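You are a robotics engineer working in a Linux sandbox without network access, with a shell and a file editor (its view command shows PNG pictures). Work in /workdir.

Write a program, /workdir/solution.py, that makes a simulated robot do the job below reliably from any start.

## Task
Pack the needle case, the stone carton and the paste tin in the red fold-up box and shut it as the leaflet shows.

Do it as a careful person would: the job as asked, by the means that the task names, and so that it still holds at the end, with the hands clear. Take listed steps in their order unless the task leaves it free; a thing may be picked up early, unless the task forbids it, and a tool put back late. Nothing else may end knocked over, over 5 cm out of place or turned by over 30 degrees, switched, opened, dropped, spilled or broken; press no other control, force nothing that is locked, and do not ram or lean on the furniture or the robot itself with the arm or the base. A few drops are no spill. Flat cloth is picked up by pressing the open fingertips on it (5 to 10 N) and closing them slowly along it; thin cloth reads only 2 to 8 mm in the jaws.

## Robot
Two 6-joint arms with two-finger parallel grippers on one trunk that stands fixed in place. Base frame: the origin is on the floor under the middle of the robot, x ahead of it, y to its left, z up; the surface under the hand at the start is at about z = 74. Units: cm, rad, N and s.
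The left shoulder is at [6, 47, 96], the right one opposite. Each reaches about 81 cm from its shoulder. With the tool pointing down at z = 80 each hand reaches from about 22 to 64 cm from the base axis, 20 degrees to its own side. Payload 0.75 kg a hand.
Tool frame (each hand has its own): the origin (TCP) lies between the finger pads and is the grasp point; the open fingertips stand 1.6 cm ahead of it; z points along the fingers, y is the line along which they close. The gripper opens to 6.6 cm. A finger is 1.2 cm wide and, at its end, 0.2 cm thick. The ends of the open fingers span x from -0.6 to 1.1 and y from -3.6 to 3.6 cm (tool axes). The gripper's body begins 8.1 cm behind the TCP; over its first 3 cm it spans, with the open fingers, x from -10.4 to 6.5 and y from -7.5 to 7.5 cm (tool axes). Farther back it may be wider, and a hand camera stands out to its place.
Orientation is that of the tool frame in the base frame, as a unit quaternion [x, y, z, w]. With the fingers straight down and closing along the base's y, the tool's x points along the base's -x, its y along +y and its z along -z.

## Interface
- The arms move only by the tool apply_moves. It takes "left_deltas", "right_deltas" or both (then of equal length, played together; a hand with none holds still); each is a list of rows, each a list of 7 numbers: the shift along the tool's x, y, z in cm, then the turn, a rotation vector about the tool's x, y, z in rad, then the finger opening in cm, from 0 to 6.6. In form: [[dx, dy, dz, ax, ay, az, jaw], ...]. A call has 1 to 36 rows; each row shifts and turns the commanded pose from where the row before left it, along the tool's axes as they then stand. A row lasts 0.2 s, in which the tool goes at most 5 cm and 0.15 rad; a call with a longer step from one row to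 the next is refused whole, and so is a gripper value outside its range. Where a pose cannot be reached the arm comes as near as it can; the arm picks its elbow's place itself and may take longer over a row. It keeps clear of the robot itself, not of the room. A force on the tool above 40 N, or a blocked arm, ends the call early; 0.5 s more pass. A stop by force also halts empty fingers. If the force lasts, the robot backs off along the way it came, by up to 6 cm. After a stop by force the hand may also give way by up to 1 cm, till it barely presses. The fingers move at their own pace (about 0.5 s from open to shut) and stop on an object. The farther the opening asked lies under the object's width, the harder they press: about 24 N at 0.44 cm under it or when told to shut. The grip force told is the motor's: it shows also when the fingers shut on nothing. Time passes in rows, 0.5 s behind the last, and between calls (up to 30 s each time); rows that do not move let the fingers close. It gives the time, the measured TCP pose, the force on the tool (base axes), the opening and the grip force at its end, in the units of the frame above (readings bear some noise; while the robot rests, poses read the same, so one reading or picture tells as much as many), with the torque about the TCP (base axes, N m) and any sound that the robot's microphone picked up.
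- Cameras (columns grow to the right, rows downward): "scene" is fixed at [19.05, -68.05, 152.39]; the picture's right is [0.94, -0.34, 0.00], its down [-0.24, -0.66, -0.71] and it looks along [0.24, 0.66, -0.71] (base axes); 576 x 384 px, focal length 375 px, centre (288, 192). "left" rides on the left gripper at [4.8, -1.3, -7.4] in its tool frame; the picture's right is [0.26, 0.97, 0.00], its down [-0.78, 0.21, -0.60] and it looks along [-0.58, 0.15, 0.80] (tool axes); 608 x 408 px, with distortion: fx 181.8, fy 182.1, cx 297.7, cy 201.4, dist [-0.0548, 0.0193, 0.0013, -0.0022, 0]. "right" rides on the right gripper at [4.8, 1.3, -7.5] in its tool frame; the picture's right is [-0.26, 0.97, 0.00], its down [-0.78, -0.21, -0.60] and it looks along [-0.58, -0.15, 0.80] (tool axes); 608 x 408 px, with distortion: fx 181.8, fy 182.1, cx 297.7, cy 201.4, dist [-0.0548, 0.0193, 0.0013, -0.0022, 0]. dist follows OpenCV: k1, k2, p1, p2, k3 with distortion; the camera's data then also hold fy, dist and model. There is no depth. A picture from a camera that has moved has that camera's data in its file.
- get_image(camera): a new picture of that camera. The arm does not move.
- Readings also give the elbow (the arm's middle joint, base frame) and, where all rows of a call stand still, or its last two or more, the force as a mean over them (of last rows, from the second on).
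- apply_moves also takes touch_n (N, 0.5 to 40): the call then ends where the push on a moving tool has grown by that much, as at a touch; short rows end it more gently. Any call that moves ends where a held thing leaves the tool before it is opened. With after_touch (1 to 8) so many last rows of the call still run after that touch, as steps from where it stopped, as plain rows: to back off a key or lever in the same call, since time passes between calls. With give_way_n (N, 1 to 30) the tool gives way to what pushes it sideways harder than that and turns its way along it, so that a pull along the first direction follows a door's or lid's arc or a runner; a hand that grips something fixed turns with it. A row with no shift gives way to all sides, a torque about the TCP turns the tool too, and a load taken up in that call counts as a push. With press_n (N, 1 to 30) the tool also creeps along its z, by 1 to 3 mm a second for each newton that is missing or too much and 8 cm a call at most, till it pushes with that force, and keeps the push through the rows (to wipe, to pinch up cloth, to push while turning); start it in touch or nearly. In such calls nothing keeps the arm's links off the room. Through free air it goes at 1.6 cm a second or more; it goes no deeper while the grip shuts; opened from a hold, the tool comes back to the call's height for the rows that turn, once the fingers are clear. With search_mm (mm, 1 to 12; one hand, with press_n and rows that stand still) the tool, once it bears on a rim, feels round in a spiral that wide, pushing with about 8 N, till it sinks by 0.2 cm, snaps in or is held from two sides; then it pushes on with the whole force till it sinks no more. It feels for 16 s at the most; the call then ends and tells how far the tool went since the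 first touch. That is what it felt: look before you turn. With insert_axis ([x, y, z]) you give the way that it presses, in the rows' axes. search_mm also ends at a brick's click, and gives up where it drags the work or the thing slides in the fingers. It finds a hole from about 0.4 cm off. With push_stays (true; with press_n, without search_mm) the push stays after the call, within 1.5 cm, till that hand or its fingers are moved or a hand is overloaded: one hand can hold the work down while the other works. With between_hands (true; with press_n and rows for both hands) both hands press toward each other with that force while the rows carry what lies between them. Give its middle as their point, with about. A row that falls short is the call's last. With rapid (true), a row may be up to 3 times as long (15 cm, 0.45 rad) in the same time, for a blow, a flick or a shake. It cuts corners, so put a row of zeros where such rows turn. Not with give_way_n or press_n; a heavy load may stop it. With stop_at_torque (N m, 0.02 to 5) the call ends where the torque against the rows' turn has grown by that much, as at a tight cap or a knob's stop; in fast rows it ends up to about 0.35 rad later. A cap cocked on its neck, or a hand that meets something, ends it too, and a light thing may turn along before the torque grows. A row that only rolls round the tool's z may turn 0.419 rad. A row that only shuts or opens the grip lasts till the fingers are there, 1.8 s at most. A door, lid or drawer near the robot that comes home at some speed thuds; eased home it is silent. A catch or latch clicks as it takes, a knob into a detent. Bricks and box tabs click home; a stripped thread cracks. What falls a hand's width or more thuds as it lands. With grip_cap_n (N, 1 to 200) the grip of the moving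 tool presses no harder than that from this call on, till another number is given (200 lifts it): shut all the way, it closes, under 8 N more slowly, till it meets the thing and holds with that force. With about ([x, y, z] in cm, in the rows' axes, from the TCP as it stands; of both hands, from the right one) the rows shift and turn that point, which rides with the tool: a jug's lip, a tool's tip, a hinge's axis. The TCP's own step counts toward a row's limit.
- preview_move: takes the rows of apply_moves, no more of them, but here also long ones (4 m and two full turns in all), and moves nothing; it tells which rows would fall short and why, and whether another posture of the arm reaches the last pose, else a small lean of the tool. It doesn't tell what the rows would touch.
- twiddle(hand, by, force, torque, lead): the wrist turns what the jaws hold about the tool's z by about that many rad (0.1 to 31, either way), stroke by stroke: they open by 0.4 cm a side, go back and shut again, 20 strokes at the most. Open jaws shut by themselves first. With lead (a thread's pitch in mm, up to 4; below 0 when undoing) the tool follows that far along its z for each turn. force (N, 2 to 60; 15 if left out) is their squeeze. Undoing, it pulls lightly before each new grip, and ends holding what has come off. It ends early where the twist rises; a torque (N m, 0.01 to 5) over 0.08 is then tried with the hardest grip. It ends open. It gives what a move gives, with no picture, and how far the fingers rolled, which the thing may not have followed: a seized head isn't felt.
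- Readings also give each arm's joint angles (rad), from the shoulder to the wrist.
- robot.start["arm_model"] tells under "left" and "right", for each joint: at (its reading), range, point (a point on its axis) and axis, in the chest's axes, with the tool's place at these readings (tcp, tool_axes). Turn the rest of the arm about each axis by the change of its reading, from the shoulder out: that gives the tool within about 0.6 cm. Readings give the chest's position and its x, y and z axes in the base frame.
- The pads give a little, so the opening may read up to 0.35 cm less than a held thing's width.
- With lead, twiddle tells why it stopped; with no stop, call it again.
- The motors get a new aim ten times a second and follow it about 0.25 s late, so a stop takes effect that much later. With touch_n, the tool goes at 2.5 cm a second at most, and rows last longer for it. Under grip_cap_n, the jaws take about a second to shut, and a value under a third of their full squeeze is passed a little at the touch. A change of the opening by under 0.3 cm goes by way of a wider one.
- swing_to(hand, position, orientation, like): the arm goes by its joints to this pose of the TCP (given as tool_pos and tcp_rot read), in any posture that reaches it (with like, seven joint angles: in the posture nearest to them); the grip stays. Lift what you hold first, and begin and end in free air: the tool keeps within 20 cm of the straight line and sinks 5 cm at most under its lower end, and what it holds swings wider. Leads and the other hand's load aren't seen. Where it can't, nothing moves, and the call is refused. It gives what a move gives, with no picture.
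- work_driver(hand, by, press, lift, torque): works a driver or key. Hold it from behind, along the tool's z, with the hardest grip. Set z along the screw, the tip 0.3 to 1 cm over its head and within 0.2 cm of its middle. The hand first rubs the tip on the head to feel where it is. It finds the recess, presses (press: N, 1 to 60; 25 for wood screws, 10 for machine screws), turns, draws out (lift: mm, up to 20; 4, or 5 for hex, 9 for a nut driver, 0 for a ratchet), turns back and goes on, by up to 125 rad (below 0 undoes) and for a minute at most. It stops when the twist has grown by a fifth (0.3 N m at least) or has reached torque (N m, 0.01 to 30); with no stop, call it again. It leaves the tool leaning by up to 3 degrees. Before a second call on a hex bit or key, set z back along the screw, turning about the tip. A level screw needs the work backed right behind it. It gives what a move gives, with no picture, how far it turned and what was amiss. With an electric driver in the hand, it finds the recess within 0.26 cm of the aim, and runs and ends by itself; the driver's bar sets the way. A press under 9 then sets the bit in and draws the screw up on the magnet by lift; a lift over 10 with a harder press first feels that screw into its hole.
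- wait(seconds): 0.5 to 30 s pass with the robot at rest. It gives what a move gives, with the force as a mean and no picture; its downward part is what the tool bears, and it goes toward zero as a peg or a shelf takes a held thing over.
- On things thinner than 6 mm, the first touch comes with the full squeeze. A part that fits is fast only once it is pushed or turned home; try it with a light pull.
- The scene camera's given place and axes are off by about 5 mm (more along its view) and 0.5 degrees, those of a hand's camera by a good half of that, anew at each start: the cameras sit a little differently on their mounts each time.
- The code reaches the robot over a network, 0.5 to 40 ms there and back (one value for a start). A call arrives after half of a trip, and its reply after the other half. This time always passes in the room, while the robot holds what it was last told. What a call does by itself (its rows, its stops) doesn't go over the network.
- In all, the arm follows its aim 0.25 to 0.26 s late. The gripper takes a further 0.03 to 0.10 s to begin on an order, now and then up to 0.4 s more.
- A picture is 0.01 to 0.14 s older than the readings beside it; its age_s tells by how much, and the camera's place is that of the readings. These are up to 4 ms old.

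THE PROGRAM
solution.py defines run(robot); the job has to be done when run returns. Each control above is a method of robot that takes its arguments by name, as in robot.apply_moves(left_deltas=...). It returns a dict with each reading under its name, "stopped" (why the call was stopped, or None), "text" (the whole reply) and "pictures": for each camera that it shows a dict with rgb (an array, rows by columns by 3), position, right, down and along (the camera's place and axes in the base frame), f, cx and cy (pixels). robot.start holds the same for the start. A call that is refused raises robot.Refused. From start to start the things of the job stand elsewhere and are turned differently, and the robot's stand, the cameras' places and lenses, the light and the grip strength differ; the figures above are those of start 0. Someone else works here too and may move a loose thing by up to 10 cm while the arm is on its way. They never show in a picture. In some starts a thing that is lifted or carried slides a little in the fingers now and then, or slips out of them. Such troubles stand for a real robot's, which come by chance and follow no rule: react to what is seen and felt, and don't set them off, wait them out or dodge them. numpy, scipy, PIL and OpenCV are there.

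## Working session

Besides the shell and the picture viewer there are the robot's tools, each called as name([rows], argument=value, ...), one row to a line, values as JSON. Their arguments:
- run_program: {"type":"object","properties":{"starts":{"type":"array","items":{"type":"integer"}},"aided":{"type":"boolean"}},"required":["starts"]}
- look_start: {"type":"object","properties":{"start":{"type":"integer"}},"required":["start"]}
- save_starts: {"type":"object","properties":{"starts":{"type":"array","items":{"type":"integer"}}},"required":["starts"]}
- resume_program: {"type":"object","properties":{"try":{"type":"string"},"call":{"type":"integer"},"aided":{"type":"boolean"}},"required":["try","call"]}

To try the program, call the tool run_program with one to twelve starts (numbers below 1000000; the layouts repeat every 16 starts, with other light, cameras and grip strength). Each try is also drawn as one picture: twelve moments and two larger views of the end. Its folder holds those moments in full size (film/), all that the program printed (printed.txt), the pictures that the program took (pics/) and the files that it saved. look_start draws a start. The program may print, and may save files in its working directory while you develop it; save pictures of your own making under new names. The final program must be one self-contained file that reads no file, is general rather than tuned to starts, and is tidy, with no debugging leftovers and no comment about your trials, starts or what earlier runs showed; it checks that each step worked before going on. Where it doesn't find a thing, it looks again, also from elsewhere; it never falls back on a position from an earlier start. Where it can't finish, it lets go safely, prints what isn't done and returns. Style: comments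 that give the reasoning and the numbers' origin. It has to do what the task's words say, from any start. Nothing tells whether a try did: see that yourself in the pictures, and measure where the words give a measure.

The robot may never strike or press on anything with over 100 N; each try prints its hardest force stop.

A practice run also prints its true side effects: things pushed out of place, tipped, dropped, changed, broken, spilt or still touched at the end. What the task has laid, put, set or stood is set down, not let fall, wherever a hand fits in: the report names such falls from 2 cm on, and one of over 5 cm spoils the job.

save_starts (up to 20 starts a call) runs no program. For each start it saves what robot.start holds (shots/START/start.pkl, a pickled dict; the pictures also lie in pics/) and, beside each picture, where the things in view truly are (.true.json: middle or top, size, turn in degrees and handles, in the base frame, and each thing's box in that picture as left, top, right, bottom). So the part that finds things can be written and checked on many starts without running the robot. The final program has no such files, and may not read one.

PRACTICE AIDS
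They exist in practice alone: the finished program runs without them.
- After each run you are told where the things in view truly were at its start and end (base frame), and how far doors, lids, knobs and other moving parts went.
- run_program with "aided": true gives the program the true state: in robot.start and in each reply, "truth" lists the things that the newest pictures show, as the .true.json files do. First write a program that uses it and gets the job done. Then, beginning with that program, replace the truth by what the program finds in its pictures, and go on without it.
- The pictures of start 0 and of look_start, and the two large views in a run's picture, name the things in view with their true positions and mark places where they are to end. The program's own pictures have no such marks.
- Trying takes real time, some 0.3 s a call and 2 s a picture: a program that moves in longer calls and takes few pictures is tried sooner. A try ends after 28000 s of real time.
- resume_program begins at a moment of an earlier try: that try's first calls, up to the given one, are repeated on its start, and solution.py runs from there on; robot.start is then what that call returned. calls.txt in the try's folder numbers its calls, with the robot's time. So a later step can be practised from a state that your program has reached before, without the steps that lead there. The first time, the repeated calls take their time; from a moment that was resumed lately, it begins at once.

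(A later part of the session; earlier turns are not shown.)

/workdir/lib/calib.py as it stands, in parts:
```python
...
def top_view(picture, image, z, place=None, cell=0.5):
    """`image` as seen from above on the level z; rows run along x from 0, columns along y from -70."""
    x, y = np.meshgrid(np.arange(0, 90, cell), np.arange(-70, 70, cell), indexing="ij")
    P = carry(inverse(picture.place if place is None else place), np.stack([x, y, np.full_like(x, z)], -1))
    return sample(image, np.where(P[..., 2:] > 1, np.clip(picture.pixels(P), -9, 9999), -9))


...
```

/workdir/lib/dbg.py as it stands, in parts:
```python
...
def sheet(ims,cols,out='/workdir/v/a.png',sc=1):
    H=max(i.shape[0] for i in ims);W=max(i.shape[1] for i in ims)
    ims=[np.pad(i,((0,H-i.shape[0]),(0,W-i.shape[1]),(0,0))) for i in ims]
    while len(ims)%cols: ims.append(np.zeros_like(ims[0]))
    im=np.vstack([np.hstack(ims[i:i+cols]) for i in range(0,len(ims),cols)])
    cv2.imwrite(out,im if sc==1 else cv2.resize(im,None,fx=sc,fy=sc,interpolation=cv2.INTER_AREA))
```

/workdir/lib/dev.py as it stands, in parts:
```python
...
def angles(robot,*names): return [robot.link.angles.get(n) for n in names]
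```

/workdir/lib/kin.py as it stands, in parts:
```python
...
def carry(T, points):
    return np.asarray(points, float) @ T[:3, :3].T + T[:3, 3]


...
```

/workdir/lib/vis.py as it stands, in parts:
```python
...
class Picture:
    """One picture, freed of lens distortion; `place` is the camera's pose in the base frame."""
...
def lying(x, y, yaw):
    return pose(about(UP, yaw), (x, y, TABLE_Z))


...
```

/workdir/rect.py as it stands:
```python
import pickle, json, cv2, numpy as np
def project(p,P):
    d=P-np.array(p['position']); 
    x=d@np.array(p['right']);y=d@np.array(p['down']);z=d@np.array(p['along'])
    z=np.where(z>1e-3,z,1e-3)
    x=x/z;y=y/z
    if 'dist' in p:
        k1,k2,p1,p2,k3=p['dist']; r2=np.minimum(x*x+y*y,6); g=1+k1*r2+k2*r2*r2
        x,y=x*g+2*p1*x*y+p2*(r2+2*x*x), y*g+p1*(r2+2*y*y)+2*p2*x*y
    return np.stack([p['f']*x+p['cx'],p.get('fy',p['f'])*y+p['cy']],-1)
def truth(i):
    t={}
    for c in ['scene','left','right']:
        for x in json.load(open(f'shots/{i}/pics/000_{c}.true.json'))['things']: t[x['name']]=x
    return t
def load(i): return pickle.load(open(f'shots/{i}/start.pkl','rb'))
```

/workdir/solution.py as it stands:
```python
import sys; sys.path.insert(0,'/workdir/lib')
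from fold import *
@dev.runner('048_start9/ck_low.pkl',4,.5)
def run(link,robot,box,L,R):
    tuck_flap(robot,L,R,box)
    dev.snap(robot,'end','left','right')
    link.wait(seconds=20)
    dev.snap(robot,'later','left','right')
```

View /workdir/v/a.png

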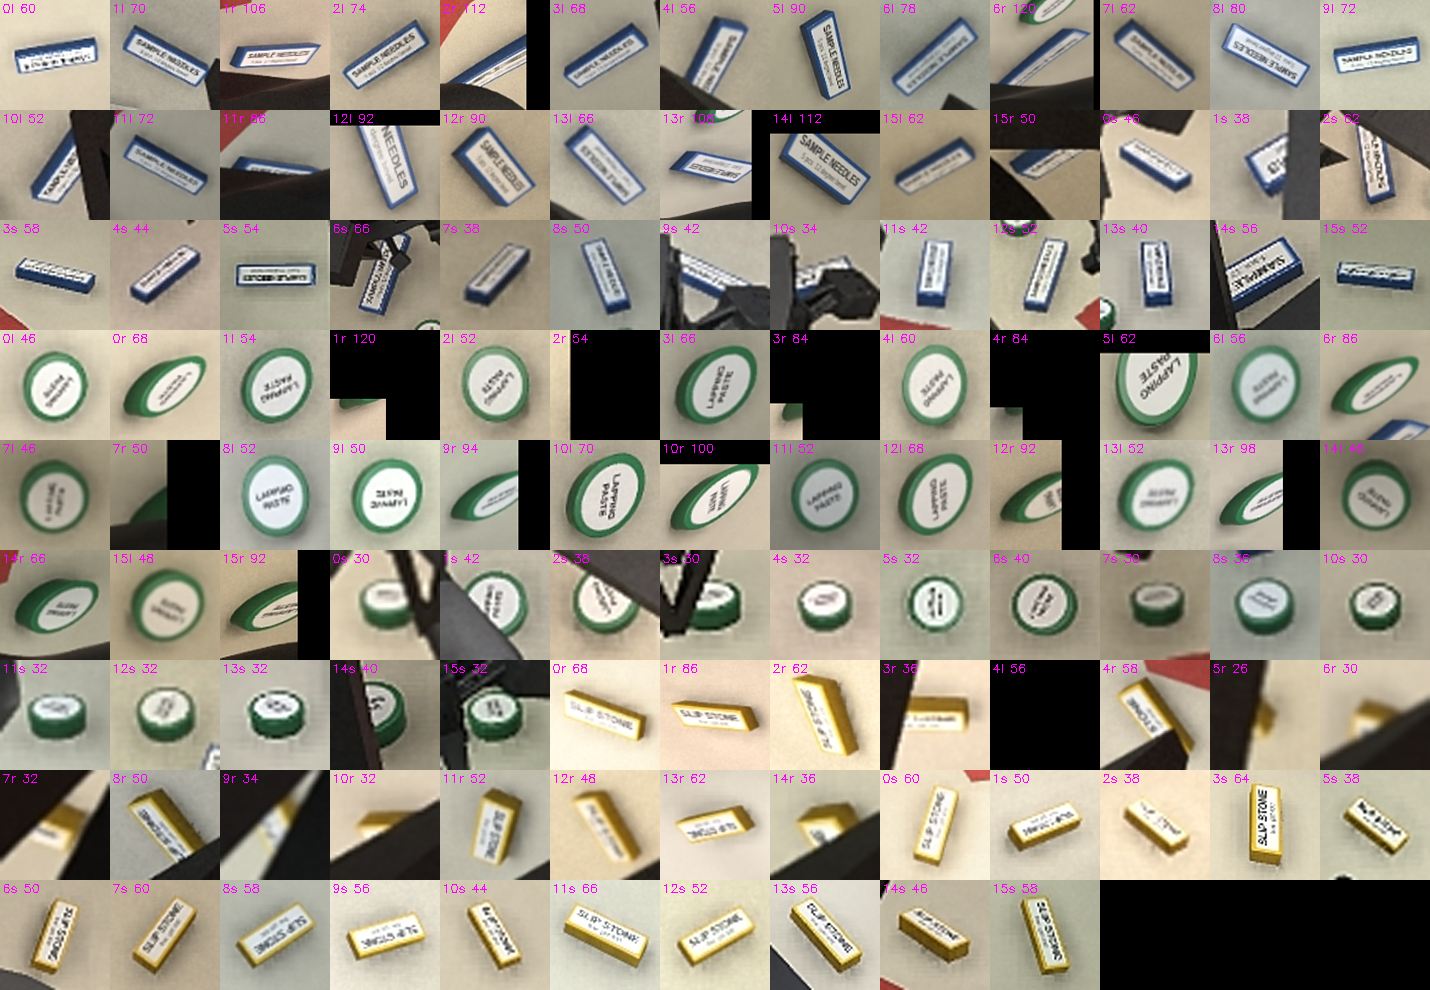

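```bash
cd /workdir; for n in 029 039 040; do echo "=== $n"; tail -n +3 runs/${n}_start9/solution.py; grep -E "TRUE" runs/${n}_start9/printed.txt | cut -c1-170 | head -14; done; python3 - <<'E'
from rect import *
print({k:set(tuple(truth(i)[k]['size']) for i in range(16)) for k in ('red fold-up box','needle case','paste tin','stone carton')})
E
```

```text
=== 029
def run(r):
    link,(robot,box)=dev.load(r,'028_start9/ck_wtip.pkl'); robot.link=link; link.robot=robot
    L,R=robot.arms
    box.angles['wing+']=15; box.angles['wing-']=12
    def wall(name,s,mid,length,holder,lifter):
        y=2*holder.side
        C=crease_frame(box,name,mid+y)
        hold_down(robot,holder,box,(-4.5*s,mid-y,0),against=4*C[:3,0],height=9); print(holder.force)
        sweep(robot,lifter,C,length,box.angles[name],158)
        lift(robot,holder,9)
        box.angles[name]=85
        look(robot,box,[holder],{name:10}); print(box.place,box.angles[name]); link.truth()
    wall('wing-',-1,22,4.07,L,R)
    robot.travel({L:raised(holding_pose(L,box,(12,18,0)),9)})
    wall('wing+',1,22,4.07,R,L)
    dev.save(link,'wings',(robot,box))
    robot.travel({L:raised(holding_pose(L,box,(9,-12,0),15),9)})
    hold_down(robot,R,box,(0,7,0),force=15,height=9)
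    for name in ('front ear+','front ear-'): fold_ear(robot,L,box,name)
    lift(robot,R,9)
    robot.travel({R:raised(holding_pose(R,box,(9,13,0),15),9)})
    hold_down(robot,L,box,(0,-5,0),force=15,height=9)
    for name in ('back ear+','back ear-'): fold_ear(robot,R,box,name)
    lift(robot,L,9)
    look(robot,box,[L]); print(box.place); link.truth()
    dev.save(link,'ears',(robot,box))
    robot.travel({L:raised(holding_pose(L,box,(0,-18,0),15),9)})
    C=crease_frame(box,'front',0)
    hold_down(robot,R,box,(0,3,0),against=5*C[:3,0],height=9,tilt=36)
    heave(robot,L,C,10.14,55,tilts=(0,8,16))
    box.angles['front']=24
    look(robot,box,[L],{'front':10}); print(box.place,box.angles['front']); link.truth()
    dev.save(link,'strip',(robot,box))
    roll_front(robot,L,box)
    lift(robot,R,9)
    dev.snap(robot,'end','left','scene')
    dev.save(link,'front',(robot,box))
    dev.finish(link,4,.55)
  TRUE held #136 t=282 [40.3, 8.2, 74.2] -179.0 tilt 0 {'back ear+': -2.7, 'front ear+': '(-3.6)', 'front ear-': '(-1)', 'side+': 83.6, 'side-': 82.7, 'wing+': 15.3, 'win
  TRUE  #139 t=288 [40.3, 8.1, 74.2] -179.0 tilt 0 {'back ear+': -2.7, 'front ear+': '(-3.6)', 'front ear-': '(-1)', 'side+': 83.6, 'side-': 82.7, 'wing+': 15.3, 'wing-':
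  TRUE held #149 t=314 [40.1, 8.1, 74.2] -179.0 tilt 0 {'back ear+': -2.7, 'front ear+': '(-3.6)', 'front ear-': '(-1)', 'side+': 83.6, 'side-': 82.6, 'wing+': 164.1, 'wi
  TRUE  #152 t=319 [40.1, 8.0, 74.2] -179.0 tilt 0 {'back ear+': -2.7, 'front ear+': '(-3.6)', 'front ear-': '(-1)', 'side+': 83.6, 'side-': 82.6, 'wing+': 97.7, 'wing-':
  TRUE front ear+ #160 t=337 [40.1, 7.8, 74.1] -180.0 tilt 0 {'back ear+': -5.3, 'front ear+': -1.2, 'front ear-': '(-1)', 'inner': 1.1, 'side+': 130.2, 'side-': 82.6, 'w
  TRUE front ear- #165 t=350 [40.1, 7.8, 74.1] -180.0 tilt 0 {'back ear+': -5.3, 'front ear+': '(1.5)', 'inner': 1.1, 'side+': 84.3, 'side-': 121.7, 'wing+': 97.7, 'wing-
  TRUE back ear+ #175 t=371 [40.8, 8.4, 74.1] -176.0 tilt 0 {'front ear-': 1.3, 'side+': 114.3, 'side-': 83.3, 'wing+': 97.6, 'wing-': 101.9}
  TRUE back ear- #180 t=383 [40.8, 8.4, 74.1] -176.0 tilt 0 {'back ear+': 1.1, 'back ear-': 128.5, 'front ear-': 1.3, 'side+': 84.4, 'side-': 78.2, 'wing+': '(97.6)', 'wi
  TRUE  #183 t=389 [40.8, 8.3, 74.1] -176.0 tilt 0 {'back ear+': '(1.1)', 'back ear-': 73.6, 'front ear-': 1.3, 'side+': 84.4, 'side-': 76.9, 'wing+': '(97.6)', 'wing-': 
  TRUE top #194 t=410 [40.8, 7.9, 74.1] -176.0 tilt 0 {'back ear+': 1.1, 'back ear-': 73.5, 'front ear-': 1.4, 'inner': -1.4, 'side+': 84.3, 'side-': 76.9, 'top': 11.8, '
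  TRUE  #196 t=413 [40.7, 8.0, 74.1] -176.0 tilt 0 {'back ear+': 1.1, 'back ear-': 73.5, 'front ear-': 1.4, 'inner': -1.4, 'side+': 84.3, 'side-': 76.9, 'top': 11.8, 'win
  TRUE up #200 t=421 [40.8, 8.0, 74.1] -176.0 tilt 0 {'back ear+': 1.1, 'back ear-': 73.5, 'front ear-': 1.4, 'side+': 84.3, 'side-': 76.9, 'top': 12.5, 'wing+': '(97.6)'
  TRUE 90 #202 t=424 [40.8, 8.0, 74.1] -176.0 tilt 0 {'back ear+': 1.1, 'back ear-': 73.5, 'front ear-': 1.4, 'side+': 84.3, 'side-': 76.9, 'top': 12.5, 'wing+': '(97.6)'
  TRUE 135 #204 t=426 [40.8, 8.0, 74.1] -176.0 tilt 0 {'back ear+': 1.1, 'back ear-': 73.5, 'front ear-': 1.4, 'side+': 84.3, 'side-': 76.9, 'top': 12.5, 'wing+': '(97.6)
=== 039
@dev.runner('026_start9/ck_tipped.pkl',5,.4)
def run(link,robot,box,L,R):
    box.angles['side+']=14.6
    robot.travel({R:raised(holding_pose(R,box,(5,6,0)),12)})
    def wall(name,s,mid,length,holder,lifter,final,press):
        y=2*holder.side
        C=crease_frame(box,name,mid+y)
        hold_down(robot,holder,box,(-4.5*s,mid-y,0),against=4*C[:3,0],height=9)
        sweep(robot,lifter,C,length,box.angles[name],final,press=press)
        lift(robot,holder,9)
        box.angles[name]=92
        loose={name:10}
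        if mid==0: loose.update({'front ear'+name[-1]:15,'back ear'+name[-1]:15})
        look(robot,box,[holder,lifter],loose); print(box.place,[box.angles[n] for n in loose]); link.truth()
    wall('side-',-1,0,4.83,R,L,160,8)
    robot.travel({R:raised(holding_pose(R,box,(12,6,0)),9)})
    wall('side+',1,0,4.83,L,R,168,10)
    dev.save(link,'sides',(robot,box))
    robot.travel({R:raised(holding_pose(R,box,(-12,22,0)),12)})
    for name,s,holder,lifter in (('wing+',1,L,R),('wing-',-1,R,L)):
        C=crease_frame(box,name,22,inward=True)
        hold_down(robot,holder,box,(11.2*s,22,0),against=5*C[:3,0],height=10,tilt=28)
        heave(robot,lifter,C,21.43,48)
        lift(robot,holder)
        box.angles[name]=12
        look(robot,box,[holder],{name:10}); print(box.place,box.angles[name]); link.truth()
    dev.save(link,'wtip',(robot,box))
    wall('wing-',-1,22,4.07,L,R,150,5)
    robot.travel({L:raised(holding_pose(L,box,(12,16,0)),9)})
    wall('wing+',1,22,4.07,R,L,150,5)
    dev.save(link,'wings',(robot,box))
    robot.travel({R:raised(holding_pose(R,box,(0,33,0),15),10)})
    C=crease_frame(box,'back',0)
    hold_down(robot,L,box,(0,0,0),against=4*C[:3,0],height=10)
    look(robot,box,[R]); print(box.place); link.truth()
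    heave(robot,R,crease_frame(box,'back',0),24.94,48,push=(9,8,7),tilts=(0,8,16))
    box.angles.update(back=8,lid=3)
    look(robot,box,[R],{'back':6,'lid':6}); print(box.place,box.angles['back'],box.angles['lid']); link.truth()
    dev.save(link,'lidup',(robot,box))
    box.angles.update(back=link.angles['back'],lid=link.angles['lid'])
    h=Hem(R,box,('back','lid','flap'),3.85)
    a=(box.angles['back'],box.angles['lid'],0); b=(a[0],a[1],max(0,47-a[0]-a[1])); c=(1,1,80); d=(0,1,138); e=(0,1,82)
    h.take(robot,a); dev.snap(robot,'taken','right')
    robot.move(R,*h.way(a,b),*h.way(b,c),speed=5); dev.snap(robot,'80','right')
    lift(robot,L,9); robot.travel({L:parked(L)})
    robot.move(R,*h.way(c,d),speed=7); link.wait(seconds=8); dev.snap(robot,'curled','right')
    robot.move(R,*h.way(d,e),speed=7); h.release(robot,e)
    box.angles.update(zip(h.row,e))
    robot.travel({R:raised(holding_pose(R,box,(0,30,0),15),14)})
    look(robot,box,[R],{'back':4,'lid':4,'flap':8}); print(box.place,[box.angles[n] for n in h.row]); link.truth()
    dev.save(link,'flap',(robot,box))
  TRUE held #80 t=164 [39.9, 8.6, 74.1] -180.0 tilt 0 {'back ear-': -38.5, 'front ear-': -38.5, 'side+': 14.6, 'side-': 149.3, 'wing+': '(1.4)', 'wing-': '(1.4)'}
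  TRUE  #84 t=170 [39.9, 8.6, 74.1] -180.0 tilt 0 {'back ear-': -17.7, 'front ear-': -17.7, 'side-': 88.3}
  TRUE held #94 t=196 [39.8, 8.8, 74.1] 180.0 tilt 0 {'back ear+': -18.0, 'front ear+': -18.0, 'side+': 141.6}
  TRUE  #98 t=202 [40.6, 8.9, 74.1] 179.0 tilt 0 {'back ear+': -10.1, 'front ear+': -10.1, 'side+': 82.6}
  TRUE top #110 t=226 [39.9, 9.1, 74.2] 176.0 tilt 0 {}
  TRUE  #113 t=232 [39.9, 9.1, 74.2] 176.0 tilt 0 {}
  TRUE top #127 t=257 [40.1, 9.4, 74.2] 175.0 tilt 0 {'wing+': -0.0}
  TRUE  #130 t=263 [40.1, 9.4, 74.2] 176.0 tilt 0 {}
  TRUE held #139 t=288 [39.4, 9.8, 74.2] 172.0 tilt 0 {}
  TRUE  #143 t=293 [39.4, 9.8, 74.2] 172.0 tilt 0 {}
  TRUE held #153 t=319 [39.4, 9.9, 74.2] 172.0 tilt 0 {}
  TRUE  #157 t=324 [39.5, 9.8, 74.2] 173.0 tilt 0 {}
  TRUE  #162 t=332 [39.5, 9.8, 74.2] 173.0 tilt 0 {}
  TRUE top #170 t=349 [39.7, 10.8, 74.2] 173.0 tilt 0 {}
=== 040
@dev.runner('037_start9/ck_curl.pkl',4,.5)
def run(link,robot,box,L,R):
    robot.move(L,raised(L.goal,4))
    nudge_side(robot,L,box,'side+',-5)
    robot.move(L,raised(L.goal,4))
    nudge_side(robot,L,box,'side-',-5)
    robot.move(L,raised(L.goal,4))
    robot.travel({L:raised(holding_pose(L,box,(0,-18,0),15),13)})
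    look(robot,box,[L],{'side+':8,'side-':8}); print(box.place,box.angles); link.truth()
    dev.save(link,'nudged',(robot,box))
    roll_front(robot,L,box)
    dev.snap(robot,'end','left')
    dev.save(link,'front',(robot,box))
  TRUE side+ #269 t=582 [37.5, 8.1, 74.1] -178.0 tilt 0 {'back ear+': 89.4, 'back ear-': 91.0, 'front': 29.2, 'front ear+': 88.1, 'front ear-': 79.6, 'inner': 54.8, 'side
  TRUE side- #274 t=589 [37.4, 8.2, 74.1] -178.0 tilt 0 {'front ear+': 78.6, 'front ear-': 85.3, 'side+': 84.7, 'side-': 90.2}
  TRUE  #278 t=594 [37.4, 8.2, 74.1] -178.0 tilt 0 {'front ear-': 80.0, 'side-': 83.8}
  TRUE up #282 t=603 [37.4, 8.2, 74.1] -178.0 tilt 0 {'front': 88.0, 'front ear+': 89.2, 'front ear-': 89.2, 'side+': 80.3, 'side-': 80.5}
  TRUE a #284 t=604 [37.4, 8.2, 74.1] -178.0 tilt 0 {'front': 90.7, 'front ear+': 91.6, 'front ear-': 91.6}
  TRUE b #286 t=606 [37.4, 8.2, 74.1] -178.0 tilt 0 {'front ear+': 92.5, 'front ear-': 92.5, 'inner': 83.1, 'top': 18.6}
  TRUE end #288 t=607 [37.4, 8.2, 74.1] -178.0 tilt 0 {'inner': 88.4}
{'red fold-up box': {(18.3, 17.3, 0.3)}, 'needle case': {(12.5, 3.4, 1.9)}, 'paste tin': {(5.4, 5.4, 2.0)}, 'stone carton': {(8.5, 3.0, 2.0)}}
```

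```bash
cd /workdir; python3 - <<'E'
import sys; sys.path.insert(0,'lib')
from rect import load,truth
from calib import *
np.set_printoptions(precision=2,suppress=True,linewidth=200)
for i in range(16):
    s=load(i); p=Picture(s['pictures']['scene']); t=truth(i)['red fold-up box']
    B=lying(*t['centre'][:2],t['yaw'])
    red=(top_view(p,p.red,74.0)>.5).astype(np.uint8)
    m=np.zeros_like(red); far=0
    for _,_,_,o in PANELS.values():
        P=carry(B,np.c_[o,np.zeros(len(o))]); far=max(far,P[:,0].max())
        cv2.fillPoly(m,[np.round(np.c_[(P[:,1]+70)*2,P[:,0]*2]).astype(np.int32)],1)
    m=cv2.dilate(m,np.ones((9,9),np.uint8))
    r=cv2.morphologyEx(red*(1-m),cv2.MORPH_OPEN,np.ones((2,2),np.uint8))
    r[:80]=0
    X,Y=np.nonzero(r)
    print(i,round(far,1),(X.min()/2,Y[X.argmin()]/2-70) if len(X) else None)
E
```

```text
0 64.0 (np.float64(72.5), np.float64(1.0))
1 43.0 (np.float64(66.0), np.float64(21.5))
2 55.4 (np.float64(58.5), np.float64(-31.0))
3 63.8 (np.float64(71.5), np.float64(15.5))
4 61.2 (np.float64(64.0), np.float64(-28.5))
5 56.2 (np.float64(59.5), np.float64(-20.0))
6 61.3 (np.float64(63.0), np.float64(5.5))
7 60.4 (np.float64(69.0), np.float64(13.5))
8 59.5 (np.float64(66.0), np.float64(-8.5))
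9 58.0 (np.float64(72.0), np.float64(-26.0))
10 53.9 (np.float64(70.0), np.float64(-11.5))
11 56.0 (np.float64(69.5), np.float64(14.0))
12 62.5 (np.float64(72.0), np.float64(-28.5))
13 55.2 (np.float64(61.0), np.float64(-15.0))
14 51.9 (np.float64(56.0), np.float64(-23.0))
15 55.7 (np.float64(69.5), np.float64(6.5))
```

```bash
mkdir -p /workdir/src && cd /workdir/src && cat > 1_geometry.py <<'E'
"""Fold a mailer box from its flat blank, pack three things in it and shut it.

The arms' readings are off by several degrees and card has to be met within a millimetre or two, so the program
first calibrates both arms on the blank. From then on it keeps a model of the box (its place and the angle of
every crease), fits it to new pictures after each step and repeats a step that the pictures do not bear out.
A crease springs back to about 0.6 of the widest angle that it has been at, so each is folded well past square.

Units: cm, N and s; angles are in degrees, those of the joints in rad. A pose is a 4 x 4 matrix.
"""
import re

import cv2
import numpy as np
from scipy.optimize import least_squares
from scipy.spatial.transform import Rotation

TABLE_Z = 74.0
AHEAD, LEFT, UP = np.eye(3)
NO_PUSH = np.zeros(3)


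class Stuck(Exception):
    """Something cannot be done; the text says what."""


# ---------------------------------------------------------------------------------------------------- geometry

def vec(*numbers):
    return np.array(numbers, float)


def unit(v):
    return np.asarray(v, float) / np.linalg.norm(v)


def sin(degrees):
    return np.sin(np.radians(degrees))


def cos(degrees):
    return np.cos(np.radians(degrees))


def tan(degrees):
    return np.tan(np.radians(degrees))


def wrapped(degrees, period=360):
    return (degrees + period / 2) % period - period / 2


def turn(rotation_vector):
    return cv2.Rodrigues(np.asarray(rotation_vector, float))[0]


def turn_vector(matrix):
    return Rotation.from_matrix(matrix).as_rotvec()


def about(axis, degrees):
    return turn(unit(axis) * np.radians(degrees))


def pose(rotation=np.eye(3), position=(0, 0, 0)):
    T = np.eye(4)
    T[:3, :3], T[:3, 3] = rotation, position
    return T


def lying(x, y, yaw):
    """Frame of a thing that lies on the table."""
    return pose(about(UP, yaw), (x, y, TABLE_Z))


def inverse(T):
    return pose(T[:3, :3].T, -T[:3, :3].T @ T[:3, 3])


def carry(T, points):
    return np.asarray(points, float) @ T[:3, :3].T + T[:3, 3]


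def raised(T, height):
    return pose(T[:3, :3], T[:3, 3] + UP * height)


def backed(T, distance):
    """The tool pose T drawn back along its fingers."""
    return T @ pose(position=(0, 0, -distance))


def nudged(T, x):
    """T shifted by x[:3] and turned by x[3:6] along its own axes."""
    return T @ pose(turn(np.radians(x[3:6])), x[:3])


def difference(A, B):
    """The six numbers that nudge A to B."""
    D = inverse(A) @ B
    return np.r_[D[:3, 3], np.degrees(turn_vector(D[:3, :3]))]


def blend(A, B, share):
    return nudged(A, share * difference(A, B))


def gap(A, B):
    """Distance and angle (rad) between two poses."""
    cosine = (np.trace(A[:3, :3].T @ B[:3, :3]) - 1) / 2
    return np.linalg.norm(A[:3, 3] - B[:3, 3]), np.arccos(np.clip(cosine, -1, 1))


def between(rows, steps):
    """The rows after the first, each reached in so many even steps."""
    rows = np.array(rows, float)
    return [a + (b - a) * k / steps for a, b in zip(rows, rows[1:]) for k in range(1, steps + 1)]


def tool_axes(along, jaw):
    """Rotation with z along the fingers and y as near to `jaw` as it can be."""
    z = unit(along)
    x = unit(np.cross(jaw, z))
    return np.column_stack([x, np.cross(z, x), z])
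E
cat > 2_pictures.py <<'E'
# ---------------------------------------------------------------------------------------------------- pictures

class Picture:
    """One picture, freed of lens distortion; `place` is the camera's pose in the base frame."""

    def __init__(self, data, place=None):
        u, _, vt = np.linalg.svd(np.column_stack([data["right"], data["down"], data["along"]]))
        self.place = pose(u @ vt, data["position"]) if place is None else place
        self.focal = vec(data["f"], data.get("fy", data["f"]))
        self.centre = vec(data["cx"], data["cy"]) - 0.5
        rgb = np.ascontiguousarray(data["rgb"])
        if "dist" in data:
            lens = np.array([[self.focal[0], 0, self.centre[0]], [0, self.focal[1], self.centre[1]], [0, 0, 1]])
            rgb = cv2.undistort(rgb, lens, np.asarray(data["dist"], float))
        self.size = vec(rgb.shape[1], rgb.shape[0])
        self.rgb = cv2.GaussianBlur(rgb.astype(np.float32), (0, 0), 0.6)
        # All measures are ratios to the table's brightness, so exposure drops out. `red` is 1 on card, `light`
        # is 1 on the table, and both are 0 on the black robot.
        r, g, b = cv2.split(self.rgb)
        white = np.percentile(g, 90)
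        self.red = np.clip(((r - np.maximum(g, b)) / (r + 0.12 * white) - 0.16) / 0.18, 0, 1)
        self.light = np.clip((g / white - 0.22) / 0.15, 0, 1) * (1 - self.red)
        self.green = g / white
        self.shade = np.log(r + 0.1 * white)

    def pixels(self, points):
        """Pixels of points that are given in the camera's frame."""
        return points[..., :2] / np.maximum(points[..., 2:], 1e-3) * self.focal + self.centre

    def project(self, points):
        return self.pixels(carry(inverse(self.place), points))

    def rays(self, pixels):
        """Directions in the camera's frame, one unit deep."""
        return np.column_stack([(pixels - self.centre) / self.focal, np.ones(len(pixels))])

    def on_level(self, pixels, z):
        """Where the pixels' rays come down to the height z; very far off for rays that do not."""
        rays = self.rays(pixels) @ self.place[:3, :3].T
        return self.place[:3, 3] + rays * ((z - self.place[2, 3]) / np.minimum(rays[:, 2], -1e-3))[:, None]

    def inside(self, pixels):
        return np.all((pixels > 3) & (pixels < self.size - 4), axis=-1)

    def from_above(self, image):
        """`image` as a map of the table."""
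        return sample(image, self.project(MAP))


def sample(image, pixels):
    pixels = np.clip(pixels, -9, 9999).astype(np.float32)
    return cv2.remap(image, pixels[..., 0], pixels[..., 1], cv2.INTER_LINEAR)


# Maps of the table have a cell every half centimetre, with rows along x and columns along y.
CELL = 0.5
MAP = np.stack(np.meshgrid(np.arange(0, 90, CELL), np.arange(-70, 70, CELL), [TABLE_Z], indexing="ij"), -1)[:, :, 0]


def footprint(outlines, margin=0.0):
    """Map of the cells that lie in the outlines (base frame) or within `margin` of them."""
    clear = np.ones(MAP.shape[:2], np.uint8)
    for outline in outlines:
        cells = (np.asarray(outline)[:, :2] - MAP[0, 0, :2]) / CELL
        cv2.fillPoly(clear, [np.round(cells[:, ::-1] * 8).astype(np.int32)], 0, shift=3)
    return cv2.distanceTransform(clear, cv2.DIST_L2, 5) * CELL <= margin
E
cat > 3_box.py <<'E'
# ---------------------------------------------------------------------------------------------------- the box

# The blank in its own frame: x across, y from the front wall to the lid, z up from the table. The measures are
# those of this make of box, taken from close pictures of the flat blank.
CARD = 0.3
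SIDE_X, WALL_Y, EAR_Y, WALL = 9.14, 8.66, 8.31, 4.8
TOP_Y, INNER_Y, LID_Y, FLAP_Y, WING_X = -13.45, -14.15, 13.47, 29.75, 8.68
SIDE, WING, INNER, FLAP = 4.83, 4.07, 4.65, 3.85        # widths of the free panels
HEIGHT = WALL + CARD
SIGN = {1: "+", -1: "-"}


def blank_panels():
    """For each panel: the panel it hangs on, a point on its crease, the crease's axis and its flat outline."""
    def both_halves(*half):
        return [*half] + [(-x, y) for x, y in reversed(half)]

    panels = {
        "base": (None, (0, 0), (1, 0), both_halves((SIDE_X, -WALL_Y), (SIDE_X, WALL_Y))),
        "front": ("base", (0, -WALL_Y), (-1, 0), both_halves((9.15, TOP_Y), (9.15, -WALL_Y))),
        "top": ("front", (0, TOP_Y), (-1, 0), both_halves((9.0, INNER_Y), (9.0, TOP_Y))),
        "inner": ("top", (0, INNER_Y), (-1, 0),
                  both_halves((3.3, -18.8), (3.5, -19.1), (6.7, -19.1), (6.9, -18.8), (8.6, -18.8), (8.8, INNER_Y))),
        "back": ("base", (0, WALL_Y), (1, 0), both_halves((9.1, WALL_Y), (9.1, LID_Y))),
        "lid": ("back", (0, LID_Y), (1, 0), both_halves((WING_X, LID_Y), (WING_X, FLAP_Y))),
        "flap": ("lid", (0, FLAP_Y), (1, 0), both_halves((8.2, FLAP_Y), (7.05, 33.6))),
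    }
    for s, sign in SIGN.items():
        def half(*points):
            return [(s * x, y) for x, y in points][::s]

        side = "side" + sign
        panels[side] = ("base", (s * SIDE_X, 0), (0, -s),
                        half((SIDE_X, -EAR_Y), (13.97, -EAR_Y), (13.97, EAR_Y), (SIDE_X, EAR_Y)))
        panels["front ear" + sign] = (side, (0, -EAR_Y), (-1, 0), half(
            (9.45, -14.2), (12.8, -14.2), (13.8, -12.3), (13.8, -EAR_Y), (9.45, -EAR_Y)))
        panels["back ear" + sign] = (side, (0, EAR_Y), (1, 0), half(
            (9.45, EAR_Y), (13.8, EAR_Y), (13.8, 11.9), (12.7, 13.8), (9.45, 13.8)))
        panels["wing" + sign] = ("lid", (s * WING_X, 0), (0, -s), half(
            (WING_X, 14.0), (9.9, 14.6), (11.2, 16.0), (12.75, 18.5), (12.75, 27.5), (WING_X, 28.9)))
    return {name: (parent, vec(*point, CARD / 2), vec(*axis, 0), np.array(outline, float))
            for name, (parent, point, axis, outline) in panels.items()}


PANELS = blank_panels()
CREASES = list(PANELS)[1:]
OUTLINES = [outline for *_, outline in PANELS.values()]
SLOTS = [np.array([(a, -7.76), (b, -7.76), (b, -8.12), (a, -8.12)]) for a, b in ((3.3, 6.9), (-6.9, -3.3))]
GRID, CORNER = 0.02, vec(-15, -20)


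def blank_raster():
    """The blank as a fine raster of panel numbers, for quick ray tests."""
    labels = np.full((int(55 / GRID), int(30 / GRID)), 255, np.uint8)
    for number, outline in [*enumerate(OUTLINES)] + [(255, slot) for slot in SLOTS]:
        cv2.fillPoly(labels, [np.round((outline - CORNER) / GRID).astype(np.int32)], number)
    return labels


def blank_rim(step=0.5):
    """Points along the outlines of both faces: panel number, place, direction and outward normal."""
    rows = []
    for number, outline in [*enumerate(OUTLINES)] + [(0, slot) for slot in SLOTS]:
        for a, b in zip(outline, np.roll(outline, -1, 0)):
            n, t = int(np.ceil(np.linalg.norm(b - a) / step)), unit(b - a)
            rows += [[number, *(a + (k + 0.5) / n * (b - a)), z, *t, 0, t[1], -t[0], 0]
                     for k in range(n) for z in (0, CARD)]
    rows = np.array(rows)
    return rows[:, 0].astype(int), rows[:, 1:4], rows[:, 4:7], rows[:, 7:10]


RASTER = blank_raster()
RIM_PANEL, RIM_POINT, RIM_ALONG, RIM_OUT = blank_rim()


def flat_outlines(place):
    return [outline @ about(UP, place[2])[:2, :2].T + place[:2] for outline in OUTLINES]


def panel_poses(angles):
    """Where each panel's flat coordinates lie in the box's frame."""
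    poses = {"base": np.eye(4)}
    for name in CREASES:
        parent, point, axis, _ = PANELS[name]
        R = turn(axis * np.radians(angles.get(name, 0.0)))
        poses[name] = poses[parent] @ pose(R, point - R @ point)
    return poses


def panel_frames(box_pose, angles):
    return box_pose @ np.array(list(panel_poses(angles).values()))


def placed(frames, panel, points):
    return np.einsum("nij,nj->ni", frames[panel, :3, :3], points) + frames[panel, :3, 3]


def cast(frames, rays):
    """First panel on each ray and its depth; `frames` are the panels' poses in the camera's frame."""
    first, depth = np.full(len(rays), -1), np.full(len(rays), np.inf)
    for number, T in enumerate(frames):
        eye, d = -T[:3, 3] @ T[:3, :3], rays @ T[:3, :3]
        for z in (0.0, CARD / 2, CARD):
            t = (z - eye[2]) / np.where(np.abs(d[:, 2]) < 1e-9, 1e-9, d[:, 2])
            cell = (eye[:2] + t[:, None] * d[:, :2] - CORNER) / GRID + 0.5
            cell = np.clip(cell, 0, vec(*RASTER.shape[::-1]) - 1).astype(int)
            hit = (RASTER[cell[:, 1], cell[:, 0]] == number) & (t > 0) & (t < depth)
            first[hit], depth[hit] = number, t[hit]
    return first, depth


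def visible_rim(picture, frames):
    """Rim points that make an edge: numbers, pixels, outward normals, whether no card is behind, weights."""
    P = placed(frames, RIM_PANEL, RIM_POINT)
    uv = picture.pixels(P)
    keep = np.flatnonzero((P[:, 2] > 1.5) & picture.inside(uv))
    P, uv, panel = P[keep], uv[keep], RIM_PANEL[keep]
    along = picture.pixels(placed(frames, panel, RIM_POINT[keep] + 0.05 * RIM_ALONG[keep])) - uv
    length = np.linalg.norm(along, axis=1) + 1e-9
    normal = np.column_stack([along[:, 1], -along[:, 0]]) / length[:, None]
    # Outward is away from the middle of the card's thickness, a little way in from the rim.
    core = RIM_POINT[keep] * [1, 1, 0] + [0, 0, CARD / 2] - CARD / 2 * RIM_OUT[keep]
    core = picture.pixels(placed(frames, panel, core)) - uv
    normal *= -np.sign(np.sum(core * normal, axis=1))[:, None]
    _, own = cast(frames, picture.rays(uv - 0.3 * normal))
    beyond, depth = cast(frames, picture.rays(uv + 1.2 * normal))
    seen = np.abs(own - P[:, 2]) < 0.25 + 0.03 * P[:, 2]
    alone = beyond < 0
    # Card shows against card only where the two face different ways, and so differ in shade.
    facing = np.abs(np.sum(frames[panel, :3, 2] * frames[beyond, :3, 2], axis=1))
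    good = seen & (alone | (beyond != panel) & (facing < 0.9) & (depth > P[:, 2] + 0.8))
    # Far stretches of the rim crowd into few pixels and count for less.
    return keep[good], uv[good], normal[good], alone[good], np.minimum(1, 2.5 * length[good])


def find_edges(picture, uv, normal, alone, reach):
    """How many pixels along each normal the picture's edge lies, and how clear it is (0 to 1)."""
    steps = np.arange(-reach - 3, reach + 4, dtype=float)
    line = uv[:, None] + steps[None, :, None] * normal[:, None]
    red, light, green, shade = (sample(i, line) for i in (picture.red, picture.light, picture.green, picture.shade))
    # Against the table green rises by 0.2 or more within two pixels; between panels the shade steps by about 12 %.
    rise = green[:, 3:-1] - green[:, 1:-3]
    free = np.maximum(rise, 0) * red[:, :-4] * np.maximum(light[:, 4:], light[:, 3:-1]) / 0.2
    step = np.abs(shade[:, 3:-1] - shade[:, 1:-3]) * red[:, :-4] * red[:, 2:-2] * red[:, 4:] / 0.12
    strength = np.where(alone[:, None], free, step)
    peaks = (strength[:, 1:-1] >= strength[:, :-2]) & (strength[:, 1:-1] >= strength[:, 2:])
    clear, offsets = np.minimum(strength[:, 1:-1], 1) * peaks, steps[3:-3]
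    rows, best = np.arange(len(uv)), np.argmax(clear * (1 - 0.5 * (offsets / (reach + 1)) ** 2), axis=1)
    a, b, c = (np.where(alone[:, None], rise, step)[rows, best + k] for k in range(3))
    fine = np.clip(0.5 * (a - c) / np.minimum(a - 2 * b + c, -1e-6), -0.7, 0.7)     # top of a parabola
    return offsets[best] + fine, clear[rows, best] * (clear[rows, best] > 0.3)


def fit_edges(pictures, frames_for, start, spread, reaches=(24, 16, 10, 6, 4, 3, 2), prior=None):
    """Fit the numbers x so that the rim, as frames_for(x) puts it before each camera, lies on the pictures' edges.

    Each number is expected within `spread` of `prior`. Gives x, its covariance and the count of matched points.
    """
    x = np.array(start, float)
    prior = x.copy() if prior is None else prior
    trust = np.diag(np.asarray(spread, float) ** -2)
    for reach in reaches:
        now, moved = frames_for(x), [frames_for(x + 1e-3 * e) for e in np.eye(len(x))]
        J, miss, weight = [np.zeros((0, len(x)))], [np.zeros(0)], [np.zeros(0)]
        for k, picture in enumerate(pictures):
            index, uv, normal, alone, share = visible_rim(picture, now[k])
            if len(index):
                offset, clear = find_edges(picture, uv, normal, alone, reach)
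                shifts = [picture.pixels(placed(m[k], RIM_PANEL[index], RIM_POINT[index])) - uv for m in moved]
                J.append(np.einsum("pni,ni->np", np.array(shifts), normal) / 1e-3)
                miss.append(offset)
                weight.append(clear * share * np.where(alone, 1.0, 0.4))
        J, miss, weight = np.vstack(J), np.concatenate(miss), np.concatenate(weight)
        scale, change = max(0.7, reach / 3.5), np.zeros(len(x))
        for _ in range(5):
            # Outliers fade out. Neighbouring points err alike, so each counts as if it were 2.5 times less sure.
            w = weight / (1 + ((miss - J @ change) / scale) ** 2) ** 1.5 / (2.5 * scale) ** 2
            H = J.T @ (w[:, None] * J) + trust
            change = np.linalg.solve(H, J.T @ (w * miss) + trust @ (prior - x))
        x += change
    return x, np.linalg.inv(H), float(np.sum(weight * np.exp(-0.5 * (miss - J @ change) ** 2)))


def votes(picture, frames):
    """How much of the free rim has card within and table beyond it, and how much has them the wrong way round."""
    _, uv, normal, alone, share = visible_rim(picture, frames)
    if not alone.any():
        return np.zeros(2)
    across = uv[alone, None] + vec(-3, 3)[None, :, None] * normal[alone, None]
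    red, light = sample(picture.red, across), sample(picture.light, across)
    return share[alone] @ np.column_stack([red[:, 0] * light[:, 1], np.maximum(light[:, 0], red[:, 1])])


def find_flat_blank(pictures):
    """Place (x, y, yaw) of the flat blank, wherever it lies, and the share of it that shows red."""
    red, light = sum(p.from_above(p.red) for p in pictures), sum(p.from_above(p.light) for p in pictures)
    half = 76       # cells; the blank's farthest corner is 69 from its origin
    evidence = np.pad((red - light) / np.maximum(1, red + light), half).astype(np.float32)
    found = []
    for yaw in range(0, 360, 4):
        place = vec(*MAP[half, half, :2], yaw)
        shape, wider = (footprint(flat_outlines(place), m)[:2 * half + 1, :2 * half + 1] for m in (0, 2))
        # Red counts for a place within the outline, and against it in a band round the outline.
        score = cv2.matchTemplate(evidence, (2.0 * shape - wider).astype(np.float32), cv2.TM_CCORR)
        i, j = np.unravel_index(np.argmax(score), score.shape)
        seen = np.maximum(evidence[i:i + 2 * half + 1, j:j + 2 * half + 1], 0)[shape].mean()
        found.append((score[i, j], vec(*MAP[i, j, :2], yaw), seen))
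    return max(found, key=lambda entry: entry[0])[1:]


class Box:
    """What is known of the box: its place (x, y, yaw) and the angle of each crease."""

    def __init__(self, place):
        self.place, self.angles = np.array(place, float), dict.fromkeys(CREASES, 0.0)

    @property
    def frame(self):
        return lying(*self.place)

    def at(self, x, y, z=0.0):
        return carry(self.frame, (x, y, z))

    def way(self, x, y):
        return self.frame[:3, :3] @ vec(x, y, 0)

    def panel(self, name, angles):
        """Pose of a panel's flat coordinates in the base frame if the creases stood at `angles`."""
        return self.frame @ panel_poses(angles)[name]

    def crease(self, name, along=0.0, inward=False):
        """Frame on the table under a crease: x out across the flat panel (or inward), y along the crease, z up."""
        _, point, axis, _ = PANELS[name]
        out = np.cross(UP, axis) * (-1 if inward else 1)
        return self.frame @ pose(np.column_stack([out, np.cross(UP, out), UP]), point * [1, 1, 0] + along * abs(axis))

    def fit(self, pictures, guesses):
        """Fit the model to the pictures, starting from each guess at some creases; tells whether they agree."""
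        loose = {name: 3 for name, angle in self.angles.items() if abs(angle) > 3}
        loose.update({name: 10 for guess in guesses for name in guess})
        names, n = list(loose), 3 + len(loose)

        def frames_for(x):
            frames = panel_frames(lying(*x[:3]), {**self.angles, **dict(zip(names, x[3:n]))})
            return [inverse(nudged(p.place, own)) @ frames for p, own in zip(pictures, x[n:].reshape(-1, 6))]

        # Each calibrated camera may still be off by half a millimetre and 0.3 degrees.
        spread = np.r_[1, 1, 3, list(loose.values()), ([0.05] * 3 + [0.3] * 3) * len(pictures)]
        starts = [np.r_[self.place, [guess.get(name, self.angles[name]) for name in names], [0] * 6 * len(pictures)]
                  for guess in guesses or [{}]]
        x = max((fit_edges(pictures, frames_for, start, spread) for start in starts), key=lambda fit: fit[2])[0]
        pro, contra = sum(votes(p, frames) for p, frames in zip(pictures, frames_for(x)))
        dev.fitted(self, pictures, frames_for(x), x[:3], dict(zip(names, x[3:n])), pro, contra)  # dev
        if pro < 15 or contra > 0.6 * pro:
            return False
        self.place = x[:3]
        self.angles.update(zip(names, x[3:n]))
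        return True

    def search(self, pictures):
        """Move the model, by up to 12 cm and 30 degrees, to where most of its card shows red."""
        points = placed(panel_frames(np.eye(4), self.angles), RIM_PANEL, RIM_POINT - 0.8 * RIM_OUT)[::7]
        shifts = np.array([(x, y, 0) for x in range(-12, 13) for y in range(-12, 13)], float)
        found = []
        for swing in range(-30, 31, 5):
            P = carry(lying(*self.place + vec(0, 0, swing)), points) + shifts[:, None]
            score = sum(sample(p.red - p.light, p.project(P)).sum(axis=1) for p in pictures)
            found.append((score.max(), shifts[np.argmax(score)] + vec(0, 0, swing)))
        self.place = self.place + max(found, key=lambda entry: entry[0])[1]
E
cat > 4_arms.py <<'E'
# ---------------------------------------------------------------------------------------------------- the arms

OPEN = 6.6
TIP = vec(0.38, 0.0, 1.6)       # middle of the fingertips' end, in the tool frame
TIP_HALF = 0.52                 # half the width of that end


def with_tip(R, point, finger=0, jaw=0.0):
    """Tool pose with the end of one finger's pad (+1 or -1; 0 for the middle between them) at `point`."""
    return pose(R, point - R @ (TIP + vec(0, finger * jaw / 2, 0)))


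class Kinematics:
    """Closed-form model of an arm; lengths and ranges are those of robot.start["arm_model"]."""
    UPPER, CRANK, FORE, HAND = 30.59, 0.1959, 30.0, 19.98
    LOW = vec(-3.054, -1.815, 0.035, -3.054, -1.832, -3.054)
    HIGH = vec(3.054, 1.2217, 3.106, 3.054, 2.199, 3.054)

    def __init__(self, side):
        self.sense = -side      # the left arm's roll joints count the other way round
        self.shoulder = vec(6.0, 47.0 * side, 96.0)

    def links(self, q):
        """The tool's pose, each joint's axis and a point on it."""
        s = self.sense
        R1 = turn(UP * s * q[0])
        elbow = self.shoulder + self.UPPER * (R1 @ turn(LEFT * (q[1] + self.CRANK)))[:, 2]
        R3 = R1 @ turn(LEFT * (q[1] + q[2]))
        wrist = elbow + self.FORE * R3[:, 2]
        R4 = R3 @ turn(UP * s * q[3])
        R6 = R4 @ turn(LEFT * q[4]) @ turn(UP * s * q[5])
        axes = np.array([s * UP, R1[:, 1], R1[:, 1], s * R3[:, 2], R4[:, 1], s * R6[:, 2]])
        points = np.array([self.shoulder, self.shoulder, elbow, wrist, wrist, wrist])
        return pose(R6, wrist + self.HAND * R6[:, 2]), axes, points

    def forward(self, q):
        return self.links(q)[0]

    def solve(self, T):
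        """Joint angles for the tool pose T, with the elbow up; None if the arm is too short."""
        w = T[:3, 3] - self.HAND * T[:3, 2] - self.shoulder
        if np.linalg.norm(w) >= self.UPPER + self.FORE:
            return None
        bend = np.arccos((w @ w - self.UPPER ** 2 - self.FORE ** 2) / (2 * self.UPPER * self.FORE))
        lean = (np.arctan2(np.hypot(w[0], w[1]), w[2])
                - np.arctan2(self.FORE * np.sin(bend), self.UPPER + self.FORE * np.cos(bend)))
        s, heading = self.sense, np.arctan2(w[1], w[0])
        M = (turn(UP * heading) @ turn(LEFT * (lean + bend))).T @ T[:3, :3]
        return vec(s * heading, lean - self.CRANK, bend + self.CRANK, s * np.arctan2(M[1, 2], M[0, 2]),
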